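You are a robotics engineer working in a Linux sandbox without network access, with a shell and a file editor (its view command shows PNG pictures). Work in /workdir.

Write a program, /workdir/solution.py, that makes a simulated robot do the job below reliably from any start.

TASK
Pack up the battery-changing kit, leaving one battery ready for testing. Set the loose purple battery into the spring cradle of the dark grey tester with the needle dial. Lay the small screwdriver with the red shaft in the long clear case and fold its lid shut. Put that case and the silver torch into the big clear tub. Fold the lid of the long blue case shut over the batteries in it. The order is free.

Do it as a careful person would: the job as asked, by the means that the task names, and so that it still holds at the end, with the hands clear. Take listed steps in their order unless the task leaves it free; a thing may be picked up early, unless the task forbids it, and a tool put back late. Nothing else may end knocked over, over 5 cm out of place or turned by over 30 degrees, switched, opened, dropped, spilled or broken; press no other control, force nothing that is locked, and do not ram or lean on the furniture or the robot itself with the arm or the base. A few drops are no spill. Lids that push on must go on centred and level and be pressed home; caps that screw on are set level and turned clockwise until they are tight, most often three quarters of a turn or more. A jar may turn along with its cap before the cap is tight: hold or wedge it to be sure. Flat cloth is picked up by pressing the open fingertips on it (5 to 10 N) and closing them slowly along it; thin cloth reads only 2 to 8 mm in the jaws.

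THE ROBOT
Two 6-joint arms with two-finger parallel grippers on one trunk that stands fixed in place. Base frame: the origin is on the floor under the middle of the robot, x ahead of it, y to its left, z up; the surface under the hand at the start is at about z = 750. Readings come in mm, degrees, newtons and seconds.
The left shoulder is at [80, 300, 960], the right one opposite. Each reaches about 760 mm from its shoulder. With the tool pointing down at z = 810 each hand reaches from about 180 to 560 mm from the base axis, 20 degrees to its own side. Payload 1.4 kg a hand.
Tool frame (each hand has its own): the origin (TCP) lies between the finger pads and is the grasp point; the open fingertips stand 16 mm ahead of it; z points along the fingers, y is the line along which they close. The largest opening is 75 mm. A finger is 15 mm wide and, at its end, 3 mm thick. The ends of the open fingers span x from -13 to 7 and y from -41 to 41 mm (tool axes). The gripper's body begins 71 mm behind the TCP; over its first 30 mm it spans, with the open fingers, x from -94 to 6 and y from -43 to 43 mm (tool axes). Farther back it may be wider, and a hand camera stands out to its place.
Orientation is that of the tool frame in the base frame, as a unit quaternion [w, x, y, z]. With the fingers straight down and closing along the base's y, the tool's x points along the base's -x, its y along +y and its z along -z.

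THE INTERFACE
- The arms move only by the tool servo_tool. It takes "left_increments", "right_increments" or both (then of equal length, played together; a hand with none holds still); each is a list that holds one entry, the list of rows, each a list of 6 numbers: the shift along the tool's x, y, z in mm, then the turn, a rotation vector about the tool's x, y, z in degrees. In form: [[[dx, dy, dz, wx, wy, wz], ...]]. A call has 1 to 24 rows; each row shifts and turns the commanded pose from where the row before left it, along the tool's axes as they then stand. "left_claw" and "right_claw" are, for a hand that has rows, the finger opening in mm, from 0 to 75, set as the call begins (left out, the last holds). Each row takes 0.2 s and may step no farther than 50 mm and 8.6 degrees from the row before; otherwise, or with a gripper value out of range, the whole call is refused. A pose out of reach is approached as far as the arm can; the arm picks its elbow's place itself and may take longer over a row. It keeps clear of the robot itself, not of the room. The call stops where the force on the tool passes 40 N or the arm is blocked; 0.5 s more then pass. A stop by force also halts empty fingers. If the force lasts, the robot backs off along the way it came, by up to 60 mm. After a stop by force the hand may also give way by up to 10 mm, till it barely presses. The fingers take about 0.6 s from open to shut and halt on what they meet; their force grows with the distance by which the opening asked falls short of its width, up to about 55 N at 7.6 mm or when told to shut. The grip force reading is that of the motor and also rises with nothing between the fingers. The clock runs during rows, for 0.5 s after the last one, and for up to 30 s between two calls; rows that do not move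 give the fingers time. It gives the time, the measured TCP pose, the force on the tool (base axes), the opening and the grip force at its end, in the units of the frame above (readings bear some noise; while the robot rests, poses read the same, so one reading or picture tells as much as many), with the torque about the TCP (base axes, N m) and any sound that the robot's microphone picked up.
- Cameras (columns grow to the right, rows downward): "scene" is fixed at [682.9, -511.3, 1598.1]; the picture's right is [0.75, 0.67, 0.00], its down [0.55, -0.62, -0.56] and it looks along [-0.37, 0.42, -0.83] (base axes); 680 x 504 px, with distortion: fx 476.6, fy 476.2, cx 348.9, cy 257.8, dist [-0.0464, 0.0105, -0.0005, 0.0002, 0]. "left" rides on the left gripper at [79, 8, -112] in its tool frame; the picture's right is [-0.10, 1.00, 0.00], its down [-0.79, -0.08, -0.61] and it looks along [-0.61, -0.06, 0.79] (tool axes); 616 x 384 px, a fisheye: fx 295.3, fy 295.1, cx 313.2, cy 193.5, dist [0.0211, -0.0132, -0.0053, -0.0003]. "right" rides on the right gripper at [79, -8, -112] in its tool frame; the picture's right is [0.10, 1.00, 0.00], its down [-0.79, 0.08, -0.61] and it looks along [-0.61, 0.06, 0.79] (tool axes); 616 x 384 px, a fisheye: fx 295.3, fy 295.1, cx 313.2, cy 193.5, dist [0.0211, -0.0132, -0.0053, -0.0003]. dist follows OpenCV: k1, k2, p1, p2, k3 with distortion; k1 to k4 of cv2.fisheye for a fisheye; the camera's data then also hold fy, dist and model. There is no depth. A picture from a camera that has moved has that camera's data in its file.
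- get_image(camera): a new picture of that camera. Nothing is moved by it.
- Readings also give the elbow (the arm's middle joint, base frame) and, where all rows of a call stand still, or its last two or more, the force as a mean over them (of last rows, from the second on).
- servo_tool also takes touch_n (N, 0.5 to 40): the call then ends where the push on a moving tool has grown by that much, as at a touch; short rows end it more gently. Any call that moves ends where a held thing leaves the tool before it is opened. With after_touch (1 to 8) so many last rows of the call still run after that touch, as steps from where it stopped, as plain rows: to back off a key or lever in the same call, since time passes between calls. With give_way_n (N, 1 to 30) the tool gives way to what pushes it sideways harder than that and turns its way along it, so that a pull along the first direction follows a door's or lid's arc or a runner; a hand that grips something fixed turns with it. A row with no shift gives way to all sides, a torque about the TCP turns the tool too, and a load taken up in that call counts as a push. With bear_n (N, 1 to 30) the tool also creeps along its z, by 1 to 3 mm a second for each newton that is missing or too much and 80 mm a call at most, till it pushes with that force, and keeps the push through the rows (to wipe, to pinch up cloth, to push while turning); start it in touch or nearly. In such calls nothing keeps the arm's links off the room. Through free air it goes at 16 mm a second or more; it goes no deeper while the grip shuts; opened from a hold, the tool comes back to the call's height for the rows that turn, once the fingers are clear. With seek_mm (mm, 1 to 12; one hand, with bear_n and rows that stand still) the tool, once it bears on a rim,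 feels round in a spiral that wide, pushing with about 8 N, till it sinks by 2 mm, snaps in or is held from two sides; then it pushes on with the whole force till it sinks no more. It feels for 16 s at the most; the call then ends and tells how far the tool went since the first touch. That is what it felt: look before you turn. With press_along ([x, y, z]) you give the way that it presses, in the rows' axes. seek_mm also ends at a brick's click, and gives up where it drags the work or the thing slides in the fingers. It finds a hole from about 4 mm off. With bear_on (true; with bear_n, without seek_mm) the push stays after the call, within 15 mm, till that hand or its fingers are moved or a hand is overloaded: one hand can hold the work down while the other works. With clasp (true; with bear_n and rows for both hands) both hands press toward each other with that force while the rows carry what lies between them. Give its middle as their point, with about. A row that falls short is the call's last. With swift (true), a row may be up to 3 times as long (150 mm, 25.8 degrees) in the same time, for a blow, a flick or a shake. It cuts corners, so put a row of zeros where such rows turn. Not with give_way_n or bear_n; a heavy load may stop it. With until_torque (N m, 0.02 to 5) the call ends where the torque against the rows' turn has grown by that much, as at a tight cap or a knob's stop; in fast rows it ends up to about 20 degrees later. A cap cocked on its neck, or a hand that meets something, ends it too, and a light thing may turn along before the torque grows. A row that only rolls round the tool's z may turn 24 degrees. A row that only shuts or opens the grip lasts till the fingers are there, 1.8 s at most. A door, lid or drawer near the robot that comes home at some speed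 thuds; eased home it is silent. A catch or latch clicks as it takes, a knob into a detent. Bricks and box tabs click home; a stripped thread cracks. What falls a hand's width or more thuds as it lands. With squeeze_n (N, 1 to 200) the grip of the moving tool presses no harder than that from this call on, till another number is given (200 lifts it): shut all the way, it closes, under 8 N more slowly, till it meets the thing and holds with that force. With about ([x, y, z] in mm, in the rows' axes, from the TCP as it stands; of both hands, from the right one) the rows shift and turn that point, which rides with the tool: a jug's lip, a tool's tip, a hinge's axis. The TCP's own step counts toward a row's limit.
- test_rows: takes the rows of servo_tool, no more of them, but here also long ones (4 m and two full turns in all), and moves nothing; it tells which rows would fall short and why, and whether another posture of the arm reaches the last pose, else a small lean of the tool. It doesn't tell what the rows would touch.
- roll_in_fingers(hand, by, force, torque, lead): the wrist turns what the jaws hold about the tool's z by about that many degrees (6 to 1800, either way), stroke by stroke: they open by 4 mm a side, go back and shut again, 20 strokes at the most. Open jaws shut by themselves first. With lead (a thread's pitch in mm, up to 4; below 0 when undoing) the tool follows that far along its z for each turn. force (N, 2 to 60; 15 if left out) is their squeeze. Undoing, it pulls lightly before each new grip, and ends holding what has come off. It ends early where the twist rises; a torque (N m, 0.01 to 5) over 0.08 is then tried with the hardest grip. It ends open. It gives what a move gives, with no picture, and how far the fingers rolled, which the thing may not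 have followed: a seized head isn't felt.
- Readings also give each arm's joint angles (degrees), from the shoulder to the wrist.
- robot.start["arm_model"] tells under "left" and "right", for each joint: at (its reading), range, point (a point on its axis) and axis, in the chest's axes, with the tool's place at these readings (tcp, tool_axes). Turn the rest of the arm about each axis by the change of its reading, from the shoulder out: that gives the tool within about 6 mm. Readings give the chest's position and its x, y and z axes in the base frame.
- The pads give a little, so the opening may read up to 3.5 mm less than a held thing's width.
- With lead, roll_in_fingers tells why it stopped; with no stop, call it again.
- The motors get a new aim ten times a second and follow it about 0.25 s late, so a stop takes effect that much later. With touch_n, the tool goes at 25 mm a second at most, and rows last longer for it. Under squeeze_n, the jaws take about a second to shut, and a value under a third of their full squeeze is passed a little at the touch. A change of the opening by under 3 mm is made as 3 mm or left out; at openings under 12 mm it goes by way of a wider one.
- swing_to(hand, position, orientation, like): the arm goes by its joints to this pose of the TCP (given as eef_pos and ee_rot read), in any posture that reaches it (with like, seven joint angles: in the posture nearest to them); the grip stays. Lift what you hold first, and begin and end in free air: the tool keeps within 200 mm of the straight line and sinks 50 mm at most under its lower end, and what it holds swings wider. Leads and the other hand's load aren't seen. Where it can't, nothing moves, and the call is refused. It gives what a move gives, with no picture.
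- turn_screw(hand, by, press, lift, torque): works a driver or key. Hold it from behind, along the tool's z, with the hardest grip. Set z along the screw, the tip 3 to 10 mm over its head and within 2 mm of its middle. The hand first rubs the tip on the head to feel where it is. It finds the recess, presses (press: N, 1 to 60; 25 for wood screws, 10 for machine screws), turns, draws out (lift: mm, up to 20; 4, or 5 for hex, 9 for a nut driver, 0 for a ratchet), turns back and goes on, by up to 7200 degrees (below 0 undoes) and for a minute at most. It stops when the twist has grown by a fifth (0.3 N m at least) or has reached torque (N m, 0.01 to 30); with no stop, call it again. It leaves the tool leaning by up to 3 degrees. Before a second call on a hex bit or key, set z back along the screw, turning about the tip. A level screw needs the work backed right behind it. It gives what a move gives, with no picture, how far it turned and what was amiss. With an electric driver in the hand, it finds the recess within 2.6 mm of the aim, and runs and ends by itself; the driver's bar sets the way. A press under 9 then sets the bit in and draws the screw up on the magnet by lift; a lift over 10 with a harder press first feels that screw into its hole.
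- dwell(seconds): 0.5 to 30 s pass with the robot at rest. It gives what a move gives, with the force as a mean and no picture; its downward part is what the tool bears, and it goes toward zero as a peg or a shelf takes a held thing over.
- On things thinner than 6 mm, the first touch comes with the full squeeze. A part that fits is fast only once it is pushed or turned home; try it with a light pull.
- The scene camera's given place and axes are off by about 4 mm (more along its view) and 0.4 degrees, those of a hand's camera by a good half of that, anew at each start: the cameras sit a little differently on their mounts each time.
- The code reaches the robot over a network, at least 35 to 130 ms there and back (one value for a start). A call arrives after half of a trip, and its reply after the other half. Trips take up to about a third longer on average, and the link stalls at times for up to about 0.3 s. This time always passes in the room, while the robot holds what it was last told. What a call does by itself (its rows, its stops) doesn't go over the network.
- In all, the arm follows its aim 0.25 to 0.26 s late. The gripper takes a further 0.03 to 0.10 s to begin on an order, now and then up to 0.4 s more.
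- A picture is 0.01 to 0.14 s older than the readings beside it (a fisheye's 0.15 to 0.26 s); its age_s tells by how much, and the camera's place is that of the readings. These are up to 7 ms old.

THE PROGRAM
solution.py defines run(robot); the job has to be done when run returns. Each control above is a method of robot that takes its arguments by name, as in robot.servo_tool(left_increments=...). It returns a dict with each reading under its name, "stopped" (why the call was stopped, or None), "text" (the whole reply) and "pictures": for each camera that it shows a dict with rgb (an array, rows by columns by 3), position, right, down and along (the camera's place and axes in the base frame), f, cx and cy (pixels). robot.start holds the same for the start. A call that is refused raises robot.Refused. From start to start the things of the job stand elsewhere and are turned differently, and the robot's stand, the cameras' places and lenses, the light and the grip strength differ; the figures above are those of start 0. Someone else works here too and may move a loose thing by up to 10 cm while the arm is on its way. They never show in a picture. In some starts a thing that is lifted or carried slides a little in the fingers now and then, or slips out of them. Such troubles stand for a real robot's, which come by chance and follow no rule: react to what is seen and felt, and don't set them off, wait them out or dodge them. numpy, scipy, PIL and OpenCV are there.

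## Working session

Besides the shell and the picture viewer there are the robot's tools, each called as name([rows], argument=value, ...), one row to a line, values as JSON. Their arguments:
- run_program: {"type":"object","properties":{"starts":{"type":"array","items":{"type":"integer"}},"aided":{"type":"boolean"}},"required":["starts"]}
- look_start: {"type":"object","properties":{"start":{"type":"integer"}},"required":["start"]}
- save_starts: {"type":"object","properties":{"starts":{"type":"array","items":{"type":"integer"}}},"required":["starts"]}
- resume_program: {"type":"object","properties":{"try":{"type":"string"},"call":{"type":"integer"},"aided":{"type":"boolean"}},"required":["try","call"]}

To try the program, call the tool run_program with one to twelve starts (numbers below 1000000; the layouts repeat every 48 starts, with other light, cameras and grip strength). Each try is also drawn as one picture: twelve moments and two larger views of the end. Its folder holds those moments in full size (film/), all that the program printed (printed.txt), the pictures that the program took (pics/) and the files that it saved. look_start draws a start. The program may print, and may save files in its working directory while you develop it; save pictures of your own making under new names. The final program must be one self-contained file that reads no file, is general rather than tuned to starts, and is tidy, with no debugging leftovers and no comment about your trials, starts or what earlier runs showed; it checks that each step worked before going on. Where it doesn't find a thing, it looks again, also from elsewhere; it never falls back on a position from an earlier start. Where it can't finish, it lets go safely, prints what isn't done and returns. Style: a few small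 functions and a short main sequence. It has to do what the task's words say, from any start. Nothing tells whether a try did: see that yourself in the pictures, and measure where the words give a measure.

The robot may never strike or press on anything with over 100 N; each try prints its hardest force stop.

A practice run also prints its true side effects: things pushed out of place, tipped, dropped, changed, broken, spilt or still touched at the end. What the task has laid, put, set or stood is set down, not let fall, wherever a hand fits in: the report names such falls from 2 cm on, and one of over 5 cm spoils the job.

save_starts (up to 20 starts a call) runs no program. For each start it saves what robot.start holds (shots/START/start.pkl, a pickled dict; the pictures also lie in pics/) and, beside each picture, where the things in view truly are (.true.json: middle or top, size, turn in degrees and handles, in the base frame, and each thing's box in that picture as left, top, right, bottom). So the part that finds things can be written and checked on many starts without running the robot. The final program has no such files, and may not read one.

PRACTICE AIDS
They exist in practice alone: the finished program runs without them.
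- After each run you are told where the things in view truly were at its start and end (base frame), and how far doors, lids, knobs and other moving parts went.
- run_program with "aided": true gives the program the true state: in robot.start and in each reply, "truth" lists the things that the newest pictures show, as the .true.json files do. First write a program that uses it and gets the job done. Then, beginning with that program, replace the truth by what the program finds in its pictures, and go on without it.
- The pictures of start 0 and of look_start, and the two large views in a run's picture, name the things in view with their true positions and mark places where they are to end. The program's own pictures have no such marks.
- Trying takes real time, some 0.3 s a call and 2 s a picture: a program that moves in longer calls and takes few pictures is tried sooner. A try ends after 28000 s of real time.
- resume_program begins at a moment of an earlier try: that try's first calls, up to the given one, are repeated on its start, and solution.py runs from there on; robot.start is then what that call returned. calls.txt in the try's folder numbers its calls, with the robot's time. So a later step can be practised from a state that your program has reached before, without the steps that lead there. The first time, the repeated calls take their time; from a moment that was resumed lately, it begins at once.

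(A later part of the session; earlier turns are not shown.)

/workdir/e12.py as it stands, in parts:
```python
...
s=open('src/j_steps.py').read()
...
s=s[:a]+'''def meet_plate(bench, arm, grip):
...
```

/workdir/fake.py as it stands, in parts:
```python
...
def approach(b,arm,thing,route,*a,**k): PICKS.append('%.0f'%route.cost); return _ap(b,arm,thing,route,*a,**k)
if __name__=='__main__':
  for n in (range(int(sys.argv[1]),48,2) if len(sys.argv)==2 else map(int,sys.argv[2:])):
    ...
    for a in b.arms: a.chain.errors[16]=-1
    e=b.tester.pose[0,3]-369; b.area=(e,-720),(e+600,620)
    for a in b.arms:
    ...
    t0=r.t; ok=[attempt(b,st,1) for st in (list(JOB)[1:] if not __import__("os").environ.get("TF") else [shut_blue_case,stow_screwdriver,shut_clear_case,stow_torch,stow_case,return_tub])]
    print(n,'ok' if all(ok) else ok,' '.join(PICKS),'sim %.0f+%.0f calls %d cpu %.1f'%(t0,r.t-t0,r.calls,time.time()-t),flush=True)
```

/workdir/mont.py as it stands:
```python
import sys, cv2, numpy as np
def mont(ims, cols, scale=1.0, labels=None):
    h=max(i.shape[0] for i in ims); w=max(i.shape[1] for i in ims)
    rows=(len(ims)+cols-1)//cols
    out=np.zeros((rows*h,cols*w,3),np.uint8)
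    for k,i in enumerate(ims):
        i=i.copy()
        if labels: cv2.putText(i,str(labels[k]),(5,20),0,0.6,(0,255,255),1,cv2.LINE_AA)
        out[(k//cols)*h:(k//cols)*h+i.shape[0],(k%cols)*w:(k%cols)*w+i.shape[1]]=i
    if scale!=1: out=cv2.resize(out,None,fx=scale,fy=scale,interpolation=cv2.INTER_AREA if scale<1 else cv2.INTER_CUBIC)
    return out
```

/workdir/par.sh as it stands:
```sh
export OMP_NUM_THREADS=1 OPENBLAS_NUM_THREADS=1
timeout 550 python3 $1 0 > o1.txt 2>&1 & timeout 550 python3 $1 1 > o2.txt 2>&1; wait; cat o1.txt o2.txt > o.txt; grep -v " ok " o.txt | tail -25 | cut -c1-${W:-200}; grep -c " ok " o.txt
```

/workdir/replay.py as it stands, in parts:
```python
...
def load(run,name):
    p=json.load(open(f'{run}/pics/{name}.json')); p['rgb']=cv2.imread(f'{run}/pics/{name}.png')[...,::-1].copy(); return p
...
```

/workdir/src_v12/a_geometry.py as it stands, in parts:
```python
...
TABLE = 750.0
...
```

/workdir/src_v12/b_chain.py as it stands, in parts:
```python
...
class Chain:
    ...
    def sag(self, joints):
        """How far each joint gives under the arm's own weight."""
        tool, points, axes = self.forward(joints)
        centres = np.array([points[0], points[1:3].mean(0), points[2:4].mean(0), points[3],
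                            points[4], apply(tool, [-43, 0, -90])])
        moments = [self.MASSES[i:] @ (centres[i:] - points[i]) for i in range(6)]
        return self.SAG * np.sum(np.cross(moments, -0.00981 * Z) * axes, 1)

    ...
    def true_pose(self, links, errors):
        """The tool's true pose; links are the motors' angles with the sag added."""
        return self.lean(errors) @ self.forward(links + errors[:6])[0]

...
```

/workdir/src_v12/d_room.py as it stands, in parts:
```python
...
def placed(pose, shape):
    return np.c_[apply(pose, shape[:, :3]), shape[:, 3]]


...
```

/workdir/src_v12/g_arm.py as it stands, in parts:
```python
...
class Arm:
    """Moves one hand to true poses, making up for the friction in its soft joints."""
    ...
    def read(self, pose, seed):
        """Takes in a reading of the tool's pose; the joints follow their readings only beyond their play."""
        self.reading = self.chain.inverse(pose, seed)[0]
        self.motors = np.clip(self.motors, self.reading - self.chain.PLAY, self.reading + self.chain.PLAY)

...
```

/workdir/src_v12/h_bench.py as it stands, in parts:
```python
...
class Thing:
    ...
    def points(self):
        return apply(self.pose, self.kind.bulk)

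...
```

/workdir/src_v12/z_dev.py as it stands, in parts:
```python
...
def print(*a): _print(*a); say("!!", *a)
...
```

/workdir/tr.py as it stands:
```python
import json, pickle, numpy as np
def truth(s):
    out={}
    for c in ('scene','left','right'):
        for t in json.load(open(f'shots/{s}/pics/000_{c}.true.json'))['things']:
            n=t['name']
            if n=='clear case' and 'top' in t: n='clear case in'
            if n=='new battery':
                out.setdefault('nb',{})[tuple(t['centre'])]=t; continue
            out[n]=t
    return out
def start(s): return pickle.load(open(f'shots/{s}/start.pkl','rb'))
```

```bash
cd /workdir && awk '$2>325 && $2<375' runs/060_start197/calls.txt | tr '\n' ';'; echo; ls runs/060_start197/pics | awk -F_ '{print $1"_"$2}' | grep -v json | sed -n '60,100p' | tr '\n' ' '; cat replay.py | head -40
```

```text
234 328.1 s servo_tool;235 328.2 s get_image;236 328.6 s get_image;237 333.4 s servo_tool;238 333.4 s get_image;239 333.8 s get_image;240 334.8 s get_image;241 338.4 s servo_tool;242 343.4 s servo_tool;243 343.5 s get_image;244 346.5 s servo_tool;245 346.6 s get_image;246 346.9 s get_image;247 350.2 s servo_tool;248 350.3 s get_image;249 350.6 s get_image;250 354.5 s servo_tool;251 354.6 s get_image;252 354.9 s get_image;253 359.7 s servo_tool;254 359.8 s get_image;255 360.1 s get_image;256 363.8 s servo_tool;257 368.6 s servo_tool;258 368.7 s get_image;259 369.0 s get_image;260 372.6 s servo_tool;261 372.7 s get_image;262 373.0 s get_image;
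205_scene.png 207_left.png 208_scene.png 215_left.png 218_left.png 219_scene.png 222_left.png 223_scene.png 233_left.png 236_left.png 237_scene.png 239_left.png 240_scene.png 242_left.png 243_scene.png 245_left.png 246_scene.png 249_right.png 250_scene.png 252_right.png 253_scene.png 255_right.png 256_scene.png 258_right.png 259_scene.png 261_right.png 262_scene.png 263_scene.png 266_left.png 268_left.png 269_scene.png 271_left.png 272_scene.png 274_left.png 275_scene.png 277_left.png 278_scene.png 281_right.png 282_scene.png 284_right.png 285_scene.png # rebuilds calibrated views from the pictures of a final (log-less) run
exec(open('dev.py').read())
import os
def load(run,name):
    p=json.load(open(f'{run}/pics/{name}.json')); p['rgb']=cv2.imread(f'{run}/pics/{name}.png')[...,::-1].copy(); return p
def replay(run,st):
    names=sorted(f[:-4] for f in os.listdir(run+'/pics') if f.endswith('.png') and not f.startswith('000'))
    ch={h:Chain(st,h) for h in ('left','right')}; last={h:k.home for h,k in ch.items()}
    def view(n,gap=75):
        p=load(run,n); h=n.split('_')[1]
        if h=='scene': return View(p)
        k=ch[h]; pose=camera_pose(p)@inv(k.mount)
        b=heading(apply(pose,WRIST)-k.points[0]); roll=(heading(-pose[:3,0])-b+180)%360-180
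        q=k.inverse(pose,[b*k.axes[0,2],40,90,30,90,roll*k.axes[5,2]])[0]
        return View(p,k,q+k.sag(q),gap)
    V=[view(n) for n in names[:13]]
    for k in ch.values(): find_fingertips(k,[v for v in V if v.chain is k])
    C=Calibration([ch['left'],ch['right']],V)
    def get(i,gap=75):
        n=[n for n in names if int(n[:3])==i][0]; v=view(n,gap)
        if v.chain: C.add(v)
        else: v.pose=V[-1].pose
        return v
    return get,V,names
```

```bash
cd /workdir && awk '$1>=218 && $1<=236' runs/060_start197/calls.txt | tr '\n' ';'; echo; python3 - <<'EOF'
import cv2,json,numpy as np
r='runs/060_start197/pics/'
ims=[]
for n in ('218_left','222_left','233_left','223_scene','237_scene'):
    j=json.load(open(r+n+'.json')); print(n,j['position'])
    im=cv2.imread(r+n+'.png'); im=np.uint8(np.clip(im*1.8,0,255)); ims.append(cv2.resize(im,(616,384)))
ims.append(0*ims[0])
cv2.imwrite('v/s197.png',np.vstack([np.hstack(ims[:2]),np.hstack(ims[2:4])]))
EOF
grep -l "slipped" runs/0[3-6]*/printed.txt | wc -l; grep -h "slipped" runs/0[3-6]*/printed.txt | sort | uniq -c; ls -d runs/0[3-6]* | wc -l
```

```text
218 301.5 s servo_tool;219 301.6 s get_image;220 301.9 s get_image;221 306.7 s servo_tool;222 306.8 s get_image;223 307.1 s get_image;224 310.8 s servo_tool;225 315.6 s servo_tool;226 315.7 s get_image;227 316.1 s get_image;228 319.7 s servo_tool;229 319.8 s get_image;230 320.2 s get_image;231 323.6 s servo_tool;232 323.8 s get_image;233 324.1 s get_image;234 328.1 s servo_tool;235 328.2 s get_image;236 328.6 s get_image;
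218_left [302.7, -20.6, 1033.0]
222_left [302.6, -22.3, 928.0]
233_left [183.7, 82.1, 1087.8]
223_scene [891.2, 1040.6, 1748.3]
237_scene [891.2, 1040.6, 1748.3]
16
      1 load_battery: the battery slipped out of the fingers
     13 stow_case: the clear case slipped out of the fingers
      8 stow_torch: the torch slipped out of the fingers
146
```

View /workdir/v/s197.png

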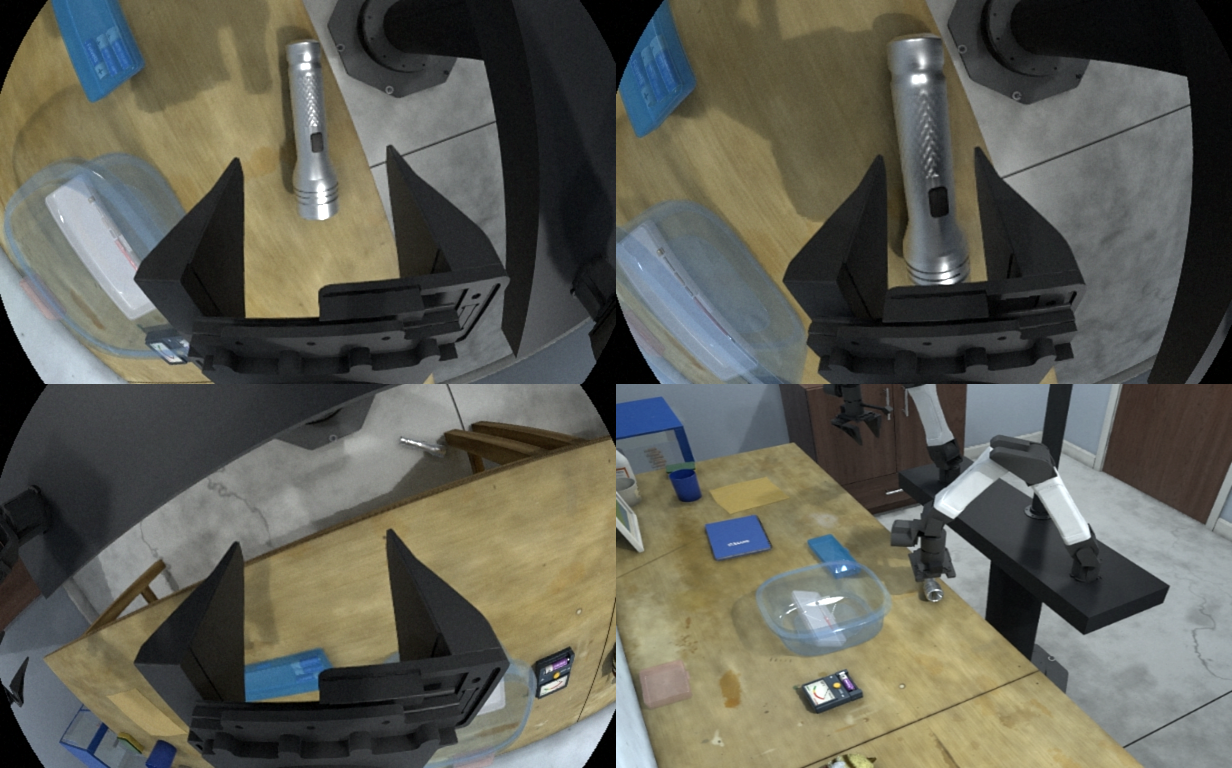

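```bash
cd /workdir && cat src/d_room.py && python3 build.py "dict(states=1)"
```

```text
# ---------------------------------------------------------------- shapes and room to move

DOWN = np.diag([-1.0, 1, -1, 1])
FREE_AIR = TABLE + 140
AMPLE = 16.0
NOTHING = np.zeros((0, 4))
FINGER = np.array([                 # sections along the tool's z: z, x from, x to, thickness
    (16, -5, 5, 3), (0, -21, 6, 5.5), (-20, -41, 7, 11), (-34, -60, 8, 16), (-43, -92, 9, 22), (-62, -92, 10, 22)])
FINGER_MARKS = np.array([[5.3, -39.3, 12.5], [5.3, 39.3, 12.5]])


def block(low, high, spacing=6.0):
    """Points that fill a box."""
    return lattice(*(np.linspace(a, b, int(np.ceil((b - a) / spacing)) + 1) for a, b in zip(low, high)))


def rounded_square(half, z, count=48, stretch=1.018):
    """A level ring that is a little longer along y than along x."""
    around = np.linspace(0, 2 * np.pi, count, endpoint=False)
    ring = np.c_[np.cos(around), np.sin(around), 0 * around]
    return half * ring / norm(ring, 3.4, axis=1, keepdims=True) * [1 / stretch, stretch, 0] + z * Z


def balls(points, radius=0.0):
    return np.c_[points, np.full(len(points), radius)]


def placed(pose, shape):
    return np.c_[apply(pose, shape[:, :3]), shape[:, 3]]


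@functools.lru_cache
def hand_shape(gap):
    """The hand as balls in the tool's frame: rows of x, y, z and radius."""
    pieces = [[[80, 0, -118, 22], [-44, 0, -105, 34], [-82, 0, -88, 22], [-44, 0, -165, 40], [-44, 0, -235, 48]],
              balls(block((0, 0, -118), (60, 0, -118), 15), 10), balls(lattice(range(-86, 1, 12), [-36, 36], [-72]), 9),
              balls(lattice([-86, -1], [-22, -7, 7, 22], [-72]), 9)]
    for z in (14.5, 8, 0, -10, -21, -34, -52):
        back, front, thickness = (np.interp(-z, -FINGER[:, 0], FINGER[:, i]) for i in (1, 2, 3))
        xs = np.linspace(back + thickness / 3, front - thickness / 3, int((front - back) / (thickness / 2 + 6)) + 2)
        pieces.append(balls(lattice(xs, [(gap + thickness) / 2, -(gap + thickness) / 2], [z]), thickness / 2))
    return np.vstack(pieces)


def lowest(poses, shape):
    return np.min(poses[..., 2, :3] @ shape[:, :3].T - shape[:, 3], -1) + poses[..., 2, 3]


def raised(poses, shape, floor):
    """The poses, lifted as far as it takes to keep the shape above a floor."""
    poses = np.array(poses)
    poses[..., 2, 3] += np.maximum(0, floor - lowest(poses, shape))
    return poses


def leaning(chain, position, yaw, lean):
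    """A pose with the fingers down, but leaning away from the arm's foot."""
    return shift(position) @ turn(lean * unit(np.cross(position - chain.points[0], Z))) @ turn(yaw * Z) @ DOWN


class Room:
    """What a hand has to keep clear of: a floor, the beam that bears the arms and the given points."""
    BEAM = np.vstack([block((160, -430, 796), (160, 430, 860)), block((60, -430, 860), (160, 430, 860), 8)])

    def __init__(self, clouds, floor=TABLE):
        self.tree, self.floor = cKDTree(np.vstack([self.BEAM, *clouds])), floor

    def clearance(self, poses, shape):
        """For each pose, how far the shape stays from everything."""
        poses = np.array(poses)
        points = shape[:, :3] @ poses[:, :3, :3].transpose(0, 2, 1) + poses[:, None, :3, 3]
        free = np.where(shape[:, 2] < -25, points[..., 2] - self.floor, np.inf)
        for part in (shape[:, 3] <= 11, shape[:, 3] > 11):
            nearest = self.tree.query(points[:, part], distance_upper_bound=AMPLE + shape[part, 3].max(initial=0))[0]
            free[:, part] = np.minimum(free[:, part], nearest)
        return np.min(free - shape[:, 3], 1, initial=np.inf)

    def crowding(self, poses, shape):
        """For each pose, what it costs to come so close to things."""
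        clearance = self.clearance(poses, shape)
        return np.where(clearance > 2, 40 / clearance.clip(2, AMPLE) - 40 / AMPLE, np.inf)


BODY = Room([rounded_square(48, z) + [60, y, 0] for y in (-300, 300) for z in range(860, 1020, 8)], floor=0)


def clears_body(chain, stations, shape):
    """Whether the robot, which goes by its motors' angles, will let the hand pass by its own body."""
    way = np.linspace(stations[:-1], stations[1:], 6).reshape(-1, 6)
    return BODY.clearance([chain.forward(motors)[0] for motors in way], shape).min() > 12


def cheapest(options, rate, budget):
    """The best outcome of rate(option, budget left) over (cost, option) pairs, that cost added; or None."""
    best = None
    for cost, option in sorted(options, key=lambda pair: pair[0]):
        if cost + 0.3 >= budget:
            break
        outcome = rate(option, budget - cost)
        if outcome and outcome.cost + cost < budget:
            budget = outcome.cost + cost
            best = outcome._replace(cost=budget)
    return best


class Route(NamedTuple):
    """A way down from free air: its top, a pose just short of the goal, and the goal."""
    cost: float
    top: np.ndarray = None
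    near: np.ndarray = None
    goal: np.ndarray = None


def route_to(chain, goal, shape, room, budget, load=NOTHING):
    """The roomiest way down to a pose, or None; the camera sees that pose from its top, and its last leg runs along the fingers.

    The shape has to keep clear of the room all the way, the load only higher up, where it could catch on a rim.
    """
    near = goal @ shift(-32 * Z)
    stations, efforts = zip(chain.reach(goal), chain.reach(near))
    if max(efforts) >= budget or not clears_body(chain, stations, shape):
        return None
    shape = np.vstack([shape, balls([apply(inv(goal), chain.forward(stations[0])[1][4])], 48)])
    least = room.crowding(between(near, goal, 8), shape).max()
    outward = unit((goal[:3, 3] - chain.points[0]) * [1, 1, 0])

    def rate(bend, budget):
        change = np.r_[-bend[0] * outward, bend[1] * np.cross(outward, Z)]
        for back in (0, 35, 70, 105):
            top = raised(nudged(near @ shift(-back * Z), change), shape, FREE_AIR)
            if chain.sees(top, goal[:3, 3]):
                break
        if not chain.may_reach(top[None])[0]:
            return None
        way = np.array(between(top, near, 9))
        high_up = way[way[:, 2, 3] > goal[2, 3] + 75]
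        cost = max(room.crowding(way, shape).max(), room.crowding(high_up, load).max(initial=0)) - least
        motors, effort = chain.reach(top) if cost < budget else (None, np.inf)
        if effort < budget and clears_body(chain, [stations[1], motors], shape[:-1]):
            return Route(max(cost, 0) + effort, top, near, goal)

    bends = (0, 0), (30, 0), (0, 12), (30, 12), (70, 0), (70, 12), (0, 24), (-30, 0)
    repeats = sum(norm((goal - old) * [100, 100, 100, 1]) < 12 for old in chain.tried)
    return cheapest([(least + max(efforts) + 2.5 * repeats + 0.02 * i, bend) for i, bend in enumerate(bends)], rate, budget)


def best_route(chain, costs, goals, shape, room, budget, load=NOTHING):
    """The best route to any of an array of goals, each of which has a cost of its own."""
    likely = chain.may_reach(goals) & (costs < budget)
    if not likely.any():
        return None
    options = [(cost + crowding, (goal, crowding)) for cost, goal, crowding
               in zip(costs[likely], goals[likely], room.crowding(goals[likely], shape))]

    def rate(option, budget):
        route = route_to(chain, option[0], shape, room, budget + option[1], load)
        return route and route._replace(cost=route.cost - option[1])

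    return cheapest(options, rate, budget)
1995 lines
```

run_program(starts=[197,193], aided=true)

```text
start 197: the program ran to its end; ended at 306 s after 219 calls; force stops 0; side effects: none; picture: runs/061_start197/film.png
truly, at the start (base frame, mm): doubtful battery middle [556.0, 414.0, 757.0], turned 77.0 degrees; tester cradle top [654.0, 301.0, 760.0], turned -90.0 degrees; small screwdriver middle [340.0, 357.0, 757.0], turned 75.0 degrees; clear case top [492.0, 329.0, 754.0], turned -175.0 degrees; clear case lid middle [496.0, 286.0, 804.0], turned to 95.0 degrees (shut 0.0, open 95.0); clear case middle [492.0, 329.0, 759.0], turned -175.0 degrees; clear plastic tub middle [612.0, 75.0, 808.0], turned 86.0 degrees; torch middle [329.0, 44.0, 772.0], turned 72.0 degrees; blue case lid middle [533.0, -186.0, 808.0], turned to 90.0 degrees (shut 0.0, open 95.0); blue case middle [490.0, -186.0, 760.0], turned -90.0 degrees; new battery middle [470.0, -120.0, 761.0], turned -88.0 degrees; new battery middle [486.0, -122.0, 761.0], turned -91.0 degrees; new battery middle [503.0, -128.0, 761.0], turned 94.0 degrees; notebook middle [680.0, -430.0, 756.0], turned -6.0 degrees
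truly, at the end (base frame, mm): doubtful battery middle [665.0, 294.0, 767.0], turned -88.0 degrees; tester cradle top [664.0, 294.0, 760.0], turned -88.0 degrees; small screwdriver middle [617.0, 68.0, 770.0], turned 87.0 degrees; clear case top [642.0, 73.0, 774.0], turned -93.0 degrees; clear case lid middle [633.0, 73.0, 792.0], turned to -0.0 degrees (shut 0.0, open 95.0); clear case middle [639.0, 73.0, 779.0], turned -93.0 degrees; clear plastic tub middle [616.0, 74.0, 808.0], turned 86.0 degrees; torch middle [568.0, 63.0, 776.0], turned 85.0 degrees; blue case lid middle [489.0, -186.0, 775.0], turned to -0.0 degrees (shut 0.0, open 95.0); yellow duster middle [573.0, -692.0, 751.0], its own corners [[463.0, -599.0, 751.0], [478.0, -796.0, 752.0], [676.0, -781.0, 752.0], [661.0, -585.0, 752.0]], 100% lying open
truly, parts that move: clear case lid turns from 0 (shut) to 95 (open) degrees: 95 at the start, -0 to 95 on the way, -0 at the end; blue case lid turns from 0 (shut) to 95 (open) degrees: 90 at the start, -0 to 90 on the way, -0 at the end; tester cradle spring slides from 0 (shut) to 6 (open) mm: -0 at the start, -0 to 3.6 on the way, 2.8 at the end; test button slides from 0 (shut) to 3 (open) mm: -0 at the start, -0 to -0 on the way, -0 at the end; reverse button slides from 0 (shut) to 2 (open) mm: -0 at the start, -0 to -0 on the way, -0 at the end; forward button slides from 0 (shut) to 2 (open) mm: -0 at the start, -0 to -0 on the way, -0 at the end; tester needle turns from -50 (shut) to 50 (open) degrees: -50 at the start, -50 to -50 on the way, -50 at the end; pink case lid turns from 0 (shut) to 95 (open) degrees: -0 at the start, -0 to -0 on the way, -0 at the end

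start 193: the program ran to its end; ended at 315 s after 216 calls; force stops 0; side effects: none; picture: runs/061_start193/film.png
truly, at the start (base frame, mm): doubtful battery middle [548.0, 366.0, 757.0], turned 98.0 degrees; tester cradle top [554.0, 212.0, 760.0], turned -90.0 degrees; small screwdriver middle [232.0, 246.0, 757.0], turned 94.0 degrees; clear case top [366.0, 250.0, 754.0], turned 58.0 degrees; clear case lid middle [330.0, 273.0, 804.0], turned to 95.0 degrees (shut 0.0, open 95.0); clear case middle [366.0, 250.0, 759.0], turned 58.0 degrees; clear plastic tub middle [430.0, -5.0, 808.0], turned -90.0 degrees; torch middle [250.0, -3.0, 772.0], turned 90.0 degrees; blue case lid middle [433.0, -275.0, 808.0], turned to 90.0 degrees (shut 0.0, open 95.0); blue case middle [390.0, -275.0, 760.0], turned -90.0 degrees; new battery middle [403.0, -217.0, 761.0], turned 94.0 degrees; new battery middle [386.0, -211.0, 761.0], turned -91.0 degrees; new battery middle [370.0, -209.0, 761.0], turned -88.0 degrees; notebook middle [580.0, -430.0, 756.0], turned -6.0 degrees; remote control middle [562.0, 640.0, 763.0], turned -86.0 degrees; plastic pot plant middle [564.0, 734.0, 823.0], turned -90.0 degrees
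truly, at the end (base frame, mm): doubtful battery middle [560.0, 202.0, 767.0], turned -89.0 degrees; tester cradle top [560.0, 202.0, 760.0], turned -87.0 degrees; small screwdriver middle [419.0, 2.0, 766.0], turned 180.0 degrees; clear case top [430.0, -20.0, 760.0], turned 1.0 degrees; clear case lid middle [430.0, -20.0, 780.0], turned to -0.0 degrees (shut 0.0, open 95.0); clear case middle [430.0, -20.0, 765.0], turned 1.0 degrees; clear plastic tub middle [430.0, -5.0, 808.0], turned -90.0 degrees; torch middle [415.0, 44.0, 776.0], turned -178.0 degrees; blue case lid middle [389.0, -275.0, 775.0], turned to -0.0 degrees (shut 0.0, open 95.0); yellow duster middle [473.0, -692.0, 751.0], its own corners [[363.0, -599.0, 751.0], [378.0, -796.0, 752.0], [576.0, -781.0, 752.0], [561.0, -585.0, 752.0]], 100% lying open; blue case middle [390.0, -275.0, 760.0], turned -90.0 degrees; remote control middle [562.0, 640.0, 763.0], turned -86.0 degrees; new battery middle [370.0, -209.0, 761.0], turned -88.0 degrees; reverse button middle [596.0, 634.0, 777.0], slid to -0.0 (shut 0.0, open 2.0); forward button middle [595.0, 651.0, 777.0], slid to -0.0 (shut 0.0, open 2.0)
truly, parts that move: clear case lid turns from 0 (shut) to 95 (open) degrees: 95 at the start, -0 to 95 on the way, -0 at the end; blue case lid turns from 0 (shut) to 95 (open) degrees: 90 at the start, -0 to 90 on the way, -0 at the end; tester cradle spring slides from 0 (shut) to 6 (open) mm: -0 at the start, -0 to 3.6 on the way, 2.8 at the end; test button slides from 0 (shut) to 3 (open) mm: -0 at the start, -0 to -0 on the way, -0 at the end; tester needle turns from -50 (shut) to 50 (open) degrees: -50 at the start, -50 to -50 on the way, -50 at the end; pink case lid turns from 0 (shut)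 to 95 (open) degrees: -0 at the start, -0 to -0 on the way, -0 at the end; reverse button slides from 0 (shut) to 2 (open) mm: -0 at the start, -0 to -0 on the way, -0 at the end; forward button slides from 0 (shut) to 2 (open) mm: -0 at the start, -0 to -0 on the way, -0 at the end
stow_case: the clear case is not where it was
```

```bash
cd /workdir && awk '$1>=196 && $1<=222' runs/060_start197/calls.txt | tr '\n' ';'; echo; cat runs/060_start197/pics/233_left.json | head -c 600; echo; awk '/== stow_torch/,0' runs/061_start197/log.txt | cut -c1-220 | head -40; sed -n 120,200p src/z_dev.py
```

```text
196 271.1 s get_image;197 271.4 s get_image;198 273.7 s servo_tool;199 275.9 s servo_tool;200 276.0 s get_image;201 276.2 s get_image;202 277.3 s servo_tool;203 278.1 s servo_tool;204 279.5 s servo_tool;205 280.5 s servo_tool;206 282.3 s servo_tool;207 285.0 s servo_tool;208 285.8 s servo_tool;209 286.6 s swing_to;210 290.5 s servo_tool;211 290.6 s get_image;212 293.5 s servo_tool;213 293.6 s get_image;214 293.9 s get_image;215 297.2 s servo_tool;216 297.3 s get_image;217 297.6 s get_image;218 301.5 s servo_tool;219 301.6 s get_image;220 301.9 s get_image;221 306.7 s servo_tool;222 306.8 s get_image;
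{"position": [183.7, 82.1, 1087.8], "right": [0.4609, 0.8785, -0.1254], "down": [0.8064, -0.3557, 0.4724], "along": [0.3704, -0.3189, -0.8724], "f": 295.3, "cx": 313.2, "cy": 193.5, "fy": 295.1, "dist": [0.0211, -0.0132, -0.0053, -0.0003], "model": "fisheye", "age_s": 0.203}
== stow_torch t 265.8 call 188
 approach left torch holding None cost 0.0 goal (321.1 23.6 769.9) x [-29.3 -93.7  19.1] z [ -5.7 -18.2 -98.2]
  #189 t269.7 l (319.9 31.1 907.4) z [ -6.4 -17.6 -98.2] F [ 3.6 -1.3  0. ] gap 74.9 0.1 
  #190 t270.5 l (319.9 31.2 907.3) z [ -6.4 -17.6 -98.2] F [ 0.5 -0.4  0.3] gap 74.9 0.0 
   look 61 (#191) own [-0.6, 0.04, -0.55, 0.04, 0.11, -0.1] matches 122 0.2s
   scene 62
   search ['TORCH'] (327.4 42.8 750.0) yaw 72.2 agree 0.69 moved [ 0.5  0.7 -0.4] 0.4s
  #193 t273.8 l (319.7 31.9 906.8) z [ -6.5 -17.5 -98.2] F [-0.3  0.   0.4] gap 45.0 0.1 
  #194 t276.0 l (322.4 31.0 800.8) z [ -6.4 -17.8 -98.2] F [-0.1 -0.6  0.9] gap 45.0 0.0 
   look 63 (#195) own [-0.61, -0.52, -0.72, -0.02, 0.14, -0.07] matches 107 0.2s
   scene 64
   search ['TORCH'] (328.7 44.9 750.0) yaw 71.9 agree 0.72 moved [ 1.3  2.1 -0.3] 0.4s
  #197 t277.6 l (325.1 32.5 799.8) z [ -5.8 -18.4 -98.1] F [-0.7  0.5  0.9] gap 45.0 0.1 
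   settled [ 0.5  0.3 -1.6 -0.1 -0.1 -0. ] lag [-0.2 -0.2  0.3 -0.3 -0.3 -0.2]
  #198 t279.0 l (322.4 25.9 769.8) z [ -5.6 -18.2 -98.2] F [0.5 1.  1.6] gap 45.0 0.0 
   settled [-0.2 -0.5 -0.1 -0.  -0.2  0.2] lag [0.2 0.8 0.1 0.  0.1 0. ]
  #199 t280.0 l (321.9 26.2 769.9) z [ -5.9 -18.  -98.2] F [-1.7  1.6  0.3] gap 45.0 0.0 
  #200 t281.6 l (322.6 25.8 770.6) z [ -5.8 -18.  -98.2] F [-1.1  1.1 -0.2] gap 29.5 26.0 
 approach left tub holding torch cost 1.4 goal (563.7 44.1 777.8) x [ -9.7 -97.8  18.7] z [ 15.8 -20.  -96.7]
  #201 t283.7 l (321.5 31.2 906.5) z [ -6.1 -18.3 -98.1] F [ 0.  -0.5 -5. ] gap 29.5 26.1 torch>328,49,908,72/45 | inhand [-1.2 -0.8  0.2] yaw -0 span 45/44
  #202 t286.3 l (558.4 50.6 916.1) z [ 33.  -29.7 -89.6] F [-4.1  0.3 -1.6] gap 29.5 25.9 torch>561,69,915,85/72 | inhand [-1.5 -1.4 -1.3] yaw -1 span 72/45
  #203 t287.1 l (556.3 49.4 915.8) z [ 31.8 -30.4 -89.8] F [-9.4  2.5 -3.7] gap 29.5 26.5 torch>559,68,915,85/73 | inhand [-1.4 -1.6 -0.8] yaw -1 span 73/45
   look 65 (#204) own [0.3, -0.08, -0.22, 0.0, -0.02, -0.1] matches 167 0.2s
   scene 66
   search ['BLUE_SHUT'] (487.4 -182.3 750.0) yaw -89.6 agree 0.41 moved [-1.4  5.1  0.5] 0.2s
   search ['TUB'] (614.3 75.9 750.0) yaw 86.4 agree 0.99 moved [3.9 0.7 0.1] 0.1s
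  #206 t290.0 l (559.5 49.5 808.7) z [ 14.7 -20.7 -96.7] F [-6.6  2.6 -1.2] gap 29.5 25.9 torch>561,68,810,86/52 | inhand [-1.5 -0.4 -0. ] yaw -0 span 52/43
   look 67 (#207) own [-0.05, 0.27, 0.09, 0.05, 0.03, 0.01] matches 77 0.2s
   scene 68
   search ['TUB'] (614.3 75.2 750.0) yaw 85.7 agree 0.96 moved [-0.1 -0.8 -0.6] 0.1s
  #209 t291.3 l (561.6 48.9 809.6) z [ 15.1 -20.5 -96.7] F [ 3.6 -0.5 -1.8] gap 29.5 25.9 torch>563,68,811,85/52 | inhand [-0.9 -0.2  0. ] yaw -1 span 52/43
  #210 t292.1 l (562.3 51.1 807.7) z [ 15.4 -20.3 -96.7] F [ 4.1 -2.  -2.1] gap 29.5 26.3 torch>564,70,809,85/51 | inhand [-1.1 -0.5 -0.1] yaw -1 span 51/43
   settled [ 0.   0.1 -1.  -0.1  0.1 -0. ] lag [-0.5 -1.5  0.1 -1.  -0.3 -0.3]
  #211 t293.6 l (564.7 43.8 777.1) z [ 14.8 -20.3 -96.8] F [-13.9   5.   -0.4] gap 29.5 26.3 torch>566,62,779,85/52 | inhand [-1.9 -0.3  0.5] yaw -1 span 52/43
  #212 t294.4 l (568.5 42.4 777.1) z [ 16.2 -20.8 -96.5] F [-2.4  0.8 -1.4] gap 29.5 26.6 torch>570,61,779,85/53 | inhand [-1.4 -0.4  0.5] yaw -1 span 53/43
  #213 t295.2 l (565.6 43.7 776.6) z [ 15.1 -20.3 -96.8] F [-5.   1.3 -2.7] gap 29.5 25.8 torch>567,62,778,85/52 | inhand [-1.7 -0.2  0. ] yaw -1 span 52/43
   settled [-1.6 -0.8 -1.2 -0.1  0.3 -0. ] lag [-0.5 -0.6 -1.4 -0.2 -0.3 -0.3]
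  #214 t296.2 l (562.8 44.7 775.8) z [ 13.7 -19.7 -97.1] F [-0.2 -1.1 -1.2] gap 29.5 26.1 torch>565,63,777,85/52
  #215 t297.2 l (563.8 44.3 774.6) z [ 14.5 -20.  -96.9] F [ 0.7 -0.8 -0.2] gap 37.4 0.0 torch>568,63,776,85/44
  #216 t299.8 l (559.1 50.9 913.6) z [ 32.7 -28.4 -90.1] F [ 1.7 -1.3 -1.2] gap 37.4 0.1 
    try:
        if DEV.get("steps"):
            if DEV.get("resume"): bench = load_state(robot, DEV["resume"])
            else: bench = Bench(robot); bench.survey()
            for name in DEV["steps"]: attempt(bench, globals()[name], DEV.get("tries", 2))
        else: _run(robot)
    except Exception: print(traceback.format_exc())
    finally:
        for d in SHOTS: freeze(d)
        pickle.dump((robot.start, SHOTS), open("shots.pkl", "wb")); say("end t", robot.t, "cpu", time.process_time(), "MB", __import__("resource").getrusage(0).ru_maxrss // 1024)
```

```bash
cd /workdir && cat > solution.py <<'EOF'
def run(robot):
    def show(r):
        print(r['t'], r['left_eef_pos'], r['left_finger_gap'], r.get('stopped'), [(t.get('centre'), t.get('yaw'), t.get('foot_top_z')) for t in r.get('truth', []) if t['name']=='torch'])
    show(robot.start); print([l for l in robot.start.get('text','').splitlines() if not l.startswith(('left_','right_','truth'))][:6])
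    for i in range(4): show(robot.dwell(seconds=0.5))
EOF
```

```text
(no output)
```

resume_program(try="060_start197", call=207, aided=true)

```text
start 197: the program ran to its end; ended at 289 s after 4 calls; force stops 0; side effects: torch on the floor; picture: runs/062_start197/film.png
truly, at the start (base frame, mm): doubtful battery middle [556.0, 414.0, 757.0], turned 77.0 degrees; tester cradle top [654.0, 301.0, 760.0], turned -90.0 degrees; small screwdriver middle [340.0, 357.0, 757.0], turned 75.0 degrees; clear case top [492.0, 329.0, 754.0], turned -175.0 degrees; clear case lid middle [496.0, 286.0, 804.0], turned to 95.0 degrees (shut 0.0, open 95.0); clear case middle [492.0, 329.0, 759.0], turned -175.0 degrees; clear plastic tub middle [612.0, 75.0, 808.0], turned 86.0 degrees; torch middle [329.0, 44.0, 772.0], turned 72.0 degrees; blue case lid middle [533.0, -186.0, 808.0], turned to 90.0 degrees (shut 0.0, open 95.0); blue case middle [490.0, -186.0, 760.0], turned -90.0 degrees; new battery middle [470.0, -120.0, 761.0], turned -88.0 degrees; new battery middle [486.0, -122.0, 761.0], turned -91.0 degrees; new battery middle [503.0, -128.0, 761.0], turned 94.0 degrees; notebook middle [680.0, -430.0, 756.0], turned -6.0 degrees
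truly, at the end (base frame, mm): doubtful battery middle [663.0, 296.0, 767.0], turned -90.0 degrees; tester cradle top [662.0, 296.0, 760.0], turned -90.0 degrees; small screwdriver middle [616.0, 71.0, 771.0], turned 86.0 degrees; clear case top [641.0, 72.0, 775.0], turned -94.0 degrees; clear case lid middle [631.0, 73.0, 793.0], turned to -0.0 degrees (shut 0.0, open 95.0); clear case middle [639.0, 72.0, 780.0], turned -94.0 degrees; clear plastic tub middle [614.0, 74.0, 808.0], turned 86.0 degrees; torch middle [352.0, 276.0, 17.0], turned 53.0 degrees; blue case lid middle [489.0, -186.0, 775.0], turned to -0.0 degrees (shut 0.0, open 95.0); new battery middle [470.0, -120.0, 761.0], turned -88.0 degrees; new battery middle [486.0, -122.0, 761.0], turned -91.0 degrees; new battery middle [503.0, -128.0, 761.0], turned 94.0 degrees; blue case middle [490.0, -186.0, 760.0], turned -90.0 degrees; yellow duster middle [573.0, -692.0, 751.0], its own corners [[463.0, -599.0, 751.0], [478.0, -796.0, 752.0], [676.0, -781.0, 752.0], [661.0, -585.0, 752.0]], 100% lying open
truly, parts that move: clear case lid turns from 0 (shut) to 95 (open) degrees: 95 at the start, -0 to 95 on the way, -0 at the end; blue case lid turns from 0 (shut) to 95 (open) degrees: 90 at the start, -0 to 90 on the way, -0 at the end; tester cradle spring slides from 0 (shut) to 6 (open) mm: -0 at the start, -0 to 3.5 on the way, 2.8 at the end; test button slides from 0 (shut) to 3 (open) mm: -0 at the start, -0 to -0 on the way, -0 at the end; reverse button slides from 0 (shut) to 2 (open) mm: -0 at the start, -0 to -0 on the way, -0 at the end; forward button slides from 0 (shut) to 2 (open) mm: -0 at the start, -0 to -0 on the way, -0 at the end
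285.0 [328.4, 30.7, 912.5] 0.0 stopped in row 7 (left hand): the held thing left the tool; the commanded pose is now the measured one [([347.0, 282.0, 19.0], 57.0, [-12.0, 50.0])]
['t: 285.0', "left joints allow a turn about the tool's z of: [230.0, -10.0]", 'chest position: [0.1, 0.2, 960.0]', 'chest axes: [[1.0, 0.0, 0.0], [0.0, 1.0, 0.0], [0.0, 0.0, 1.0]]', 'heard: thud, thud', 'stopped in row 7 (left hand): the held thing left the tool; the commanded pose is now the measured one']
286.1 [328.2, 30.6, 912.5] 0.0 None [([352.0, 276.0, 17.0], 53.0, [-17.0, 52.0])]
287.2 [328.2, 30.6, 912.5] 0.0 None [([352.0, 276.0, 17.0], 53.0, [-17.0, 52.0])]
288.3 [328.2, 30.6, 912.5] 0.0 None [([352.0, 276.0, 17.0], 53.0, [-17.0, 52.0])]
289.4 [328.2, 30.6, 912.5] 0.0 None [([352.0, 276.0, 17.0], 53.0, [-17.0, 52.0])]
```

```bash
cd /workdir && cp final_v3.py solution.py; for f in $(grep -l "slipped" runs/*/log.txt); do echo "== $f"; grep -B3 -A0 "^!!.*slipped" $f | grep -E "^!!|left the tool|inhand" | sed -E 's/ z \[[^]]*\] F \[[^]]*\]//; s/; the commanded pose is now the measured one//; s/ +/ /g' | cut -c1-210; done 2>/dev/null | head -90
```

```text
== runs/015_start2/log.txt
 #108 t239.1 l (645.6 99.0 803.7) gap 11.8 29.2 battery>662,100,791,-87/31 | tub>584,-111,808,85/116 | inhand [ 3.8 5.5 -3.1] yaw 2 span 31/27
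 #109 t241.8 l (643.5 110.2 788.2) gap 0.0 45.3 stopped in row 8 (left hand): the held thing left the tool | battery>667,97,774,-78/33 | tester>661,105,760,-89 | tub>586,-106,808,87/116 | battery test>697,108,7
!! load_battery: the battery slipped out of the fingers
== runs/017_start22/log.txt
 #109 t166.9 l (513.8 31.8 793.7) gap 0.0 41.3 stopped in row 5 (left hand): the held thing left the tool | battery>522,29,772,-102/29 | tester>517,30,760,-94 | battery test>553,30,764,-94/27 | inhand [-0.6 0.3
!! load_battery: the battery slipped out of the fingers
== runs/018_start4/log.txt
 #224 t380.0 l (627.9 5.1 764.7) gap 0.0 44.5 stopped in row 5 (left hand): the held thing left the tool | battery>660,-13,771,-97/23 | tester>659,-13,760,-100 | battery test>695,-16,764,-100/27 | inhand [10.4 
!! load_battery: the battery slipped out of the fingers
== runs/021_start19/log.txt
 #230 t331.3 l (235.6 36.2 847.8) gap 0.0 19.6 stopped in row 5 (left hand): the held thing left the tool | torch>239,42,772,-91/44 | inhand [ -2.4 3.4 -78.1] yaw -1 span 44/45
!! stow_torch: the torch slipped out of the fingers
== runs/021_start24/log.txt
 #216 t309.9 r (284.7 -324.8 903.7) gap 0.0 39.9 stopped in row 7 (right hand): the held thing left the tool | torch>291,-330,772,-79/44 | inhand [ -15. 3.7 -134. ] yaw -4 span 44/45
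!! stow_torch: the torch slipped out of the fingers
== runs/021_start26/log.txt
 #173 t260.9 l (464.6 200.7 858.7) gap 32.9 0.0 stopped in row 5 (left hand): the held thing left the tool | screwdriver>448,221,761,-58/14 | case>453,221,759,-58/19 | inhand [ 2.7 0.5 -88.3] yaw 1 span 19/27
!! stow_case: the clear case slipped out of the fingers
== runs/039_start34/log.txt
 #222 t308.2 r (280.6 -65.0 904.2) gap 29.5 28.5 torch>282,-46,906,93/45 | inhand [-1.5 -2.7 0. ] yaw -1 span 45/44
 #223 t311.4 r (347.9 -11.0 929.6) gap 0.0 7.9 heard: thud | stopped in row 8 (right hand): the held thing left the tool | screwdriver>488,-2,765,178/14 | case>481,-26,763,-2/19 | tub>482,-14,808,-90/116 | torc
!! stow_torch: the torch slipped out of the fingers
== runs/039_start40/log.txt
 #214 t312.0 r (338.7 74.6 908.3) gap 38.4 0.1 stopped in row 7 (right hand): the held thing left the tool | screwdriver>308,73,761,-113/14 | case>337,86,759,-109/19 | inhand [ -31.5 -7. -139.1] yaw 10 span 19/
!! stow_case: the clear case slipped out of the fingers
== runs/051_start125/log.txt
 #189 t275.2 l (428.9 261.6 877.2) gap 22.7 0.1 stopped in row 6 (left hand): the held thing left the tool | screwdriver>396,259,761,-180/14 | case>414,266,759,-3/19 | inhand [ 8. 3.5 -107.2] yaw 1 span 19/27
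!! stow_case: the clear case slipped out of the fingers
== runs/051_start131/log.txt
 #250 t340.4 r (246.5 -190.5 875.5) gap 0.0 43.9 stopped in row 6 (right hand): the held thing left the tool | torch>248,-177,772,-109/63 | inhand [ -7.9 -3.2 -106.5] yaw 0 span 63/44
!! stow_torch: the torch slipped out of the fingers
== runs/054_start145/log.txt
 #163 t225.3 l (379.6 264.8 839.6) gap 37.8 0.0 stopped in row 5 (left hand): the held thing left the tool | inhand [ 5.1 3.8 -69.1] yaw -0 span 19/27
!! stow_case: the clear case slipped out of the fingers
== runs/054_start147/log.txt
 #179 t271.8 l (389.7 180.5 908.5) gap 13.8 0.1 stopped in row 7 (left hand): the held thing left the tool | screwdriver>380,218,761,-81/14 | case>390,186,759,-84/19 | inhand [ 20.6 0.3 -138.2] yaw 1 span 19/27
!! stow_case: the clear case slipped out of the fingers
== runs/054_start154/log.txt
 #185 t281.6 l (396.0 239.9 841.0) gap 38.1 0.0 stopped in row 5 (left hand): the held thing left the tool | screwdriver>433,246,761,3/14 | case>431,240,759,-177/19 | inhand [ 5.1 1.5 -69.3] yaw 0 span 19/27
!! stow_case: the clear case slipped out of the fingers
 #236 t356.2 r (342.2 82.0 881.6) gap 37.7 0.0 stopped in row 6 (right hand): the held thing left the tool | screwdriver>350,56,761,-91/20 | case>343,79,759,81/19 | inhand [ 22.2 -1.2 -110.7] yaw 1 span 19/26
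!! stow_case: the clear case slipped out of the fingers
```

```bash
cd /workdir && cat > t94.py <<'EOF'
src=open('fake.py').read().replace("if __name__=='__main__':","""
EDGE=[0]; MARG={}
_send=Arm.send
def send(s,aims,*a,**k):
    if s.held:
        for q in aims:
            p=s.chain.true_pose(q+s.chain.sag(q),s.chain.errors); pts=placed(p,s.load)
            if pts[:,2].min()>TABLE+50:
                m=MARG.setdefault(s.held.name[:5],[999,999]); m[0]=min(m[0],pts[:,0].min()-EDGE[0]); m[1]=min(m[1],(pts[:,0].min()+pts[:,0].max())/2-EDGE[0])
    return _send(s,aims,*a,**k)
Arm.send=send
if __name__=='__main__':""").replace("b.area=(e,-720)","EDGE[0]=e; MARG.clear(); START={t.name[:5]:t.points()[:,0].min()-e for t in b.things}; b.area=(e,-720)").replace("' '.join(PICKS),","' '.join('%s %.0f>%.0f/%.0f'%(k,START[k],*v) for k,v in MARG.items()),")
exec(src)
EOF
cat dev.py | head -12; bash par.sh t94.py; sort -n o.txt | sed -E 's/ sim.*//'
```

```text
import glob,pickle,time,sys,json
for f in sorted(glob.glob('/workdir/src/[a-y]_*.py')): exec(compile(open(f).read(),f,'exec'))
from mont import mont
np.set_printoptions(precision=2,suppress=True,linewidth=200)
def bright(i,g=0.7): return np.clip(255*(i/255.)**g,0,255).astype(np.uint8)[...,::-1].copy()
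def old_views(run):
    st,sc,log=pickle.load(open(run+'/log.pkl','rb'))
    ch={h:Chain(st,h) for h in ('left','right')}; V=[View(sc['pictures']['scene'])]
    for h,r,p,c in log:
        k=ch[h]; q,_=k.inverse(camera_pose(p)@inv(k.mount),np.array(r[h+'_joint angles'])[k.used]); qc,_=k.inverse(c,q)
        V.append(View(p,k,q+k.sag(q)-k.PLAY*np.tanh((qc-q)/0.1))); V[-1].q=q; V[-1].lag=qc-q
    return st,list(ch.values()),V
48
0 ok screw 61>61/130 batte 344>263/274 clear 142>34/117 torch -1>-1/38
1 ok screw 39>40/49 batte 353>317/342 clear 85>95/179 torch 43>36/57
2 ok screw 56>35/83 batte 287>148/166 clear 150>-28/75 torch 6>6/33
3 ok screw 4>-22/25 batte 218>191/215 clear 109>-5/47 torch 26>27/53
4 ok screw 70>73/117 batte 400>200/212 clear 75>-17/86 torch 92>92/121
5 ok screw 31>31/51 batte 259>249/265 clear 98>92/200 torch 5>7/50
6 ok screw 9>13/35 batte 335>260/271 clear 111>27/100 torch 31>31/59
7 ok screw 43>43/56 batte 369>255/266 clear 113>102/209 torch -8>-8/41
8 ok screw 100>45/63 batte 414>342/349 clear 154>133/210 torch 5>5/46
9 ok screw 23>7/51 batte 312>290/314 clear 117>129/182 torch 6>11/32
10 ok screw 129>78/142 batte 312>215/226 clear 40>-76/35 torch -3>-10/35
11 ok screw 62>62/69 batte 392>334/351 clear 187>42/125 torch 9>9/45
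12 ok screw 15>17/48 batte 195>173/197 clear 116>119/227 torch 30>23/45
13 ok screw 101>85/114 batte 344>303/327 clear 93>73/170 torch 81>82/123
14 ok screw 26>30/70 batte 322>288/308 clear 134>44/136 torch 31>26/72
15 ok screw 85>87/115 batte 374>342/349 clear 201>57/138 torch 33>8/30
16 ok screw -3>-3/65 batte 253>224/249 clear 147>123/233 torch 33>26/47
17 ok screw 51>52/64 batte 294>270/294 clear 112>32/134 torch 9>9/44
18 ok screw 66>60/68 batte 257>248/263 clear 100>88/151 torch 14>14/36
19 ok screw -2>-0/26 batte 184>184/208 clear 82>76/187 torch 33>26/47
20 ok screw 27>27/36 batte 399>219/231 clear 96>-74/37 torch 20>20/42
21 ok screw 93>93/162 batte 384>292/311 clear 113>112/221 torch 24>19/43
22 ok screw 53>48/56 batte 270>241/259 clear 88>82/153 torch 56>49/76
23 ok screw 36>38/58 batte 385>257/268 clear 108>-73/30 torch 36>30/51
24 ok screw 23>23/36 batte 366>289/300 clear 108>38/125 torch 13>14/51
25 ok screw 69>69/138 batte 374>289/300 clear 93>15/126 torch 33>27/48
26 ok screw 22>19/41 batte 415>279/296 clear 138>-64/39 torch -4>-4/28
27 ok screw 4>5/29 batte 319>294/318 clear 98>73/183 torch 23>23/51
28 ok screw 12>14/33 batte 311>286/311 clear 95>-64/39 torch 9>9/44
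29 ok screw 7>8/32 batte 417>295/306 clear 116>110/218 torch 33>26/47
30 ok screw 25>29/53 batte 362>260/271 clear 162>-0/81 torch -14>-13/49
31 ok screw 5>6/41 batte 376>255/266 clear 199>-8/95 torch 33>33/55
32 ok screw 14>16/42 batte 194>168/193 clear 92>20/131 torch -4>-1/83
33 ok screw 32>30/46 batte 287>219/230 clear 82>-74/37 torch 14>8/51
34 ok screw 31>36/63 batte 326>258/269 clear 172>184/241 torch 21>21/43
35 ok screw 36>37/54 batte 358>307/332 clear 108>7/90 torch 15>8/54
36 ok screw 10>10/46 batte 436>340/351 clear 195>-8/95 torch 42>35/57
37 ok screw 5>9/38 batte 398>332/349 clear 152>42/125 torch 28>29/65
38 ok screw 54>55/62 batte 365>306/331 clear 94>-28/75 torch 15>7/63
39 ok screw 31>31/55 batte 302>250/271 clear 58>61/169 torch 33>33/55
40 ok screw 38>41/54 batte 335>209/224 clear 87>-50/40 torch 33>33/55
41 ok screw 111>82/120 batte 393>323/348 clear 187>12/118 torch 4>7/34
42 ok screw 3>-32/-0 batte 387>298/319 clear 177>54/137 torch -0>-12/31
43 ok screw 114>73/142 batte 324>270/294 clear 57>52/160 torch 33>33/55
44 ok screw 18>22/62 batte 385>330/351 clear 133>-6/45 torch 21>21/44
45 ok screw 43>-10/58 batte 393>281/291 clear 107>-59/52 torch 14>5/41
46 ok screw 28>30/88 batte 239>234/250 clear 109>36/88 torch 96>97/123
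47 ok screw 23>22/61 batte 413>281/296 clear 125>44/136 torch 25>22/83
```

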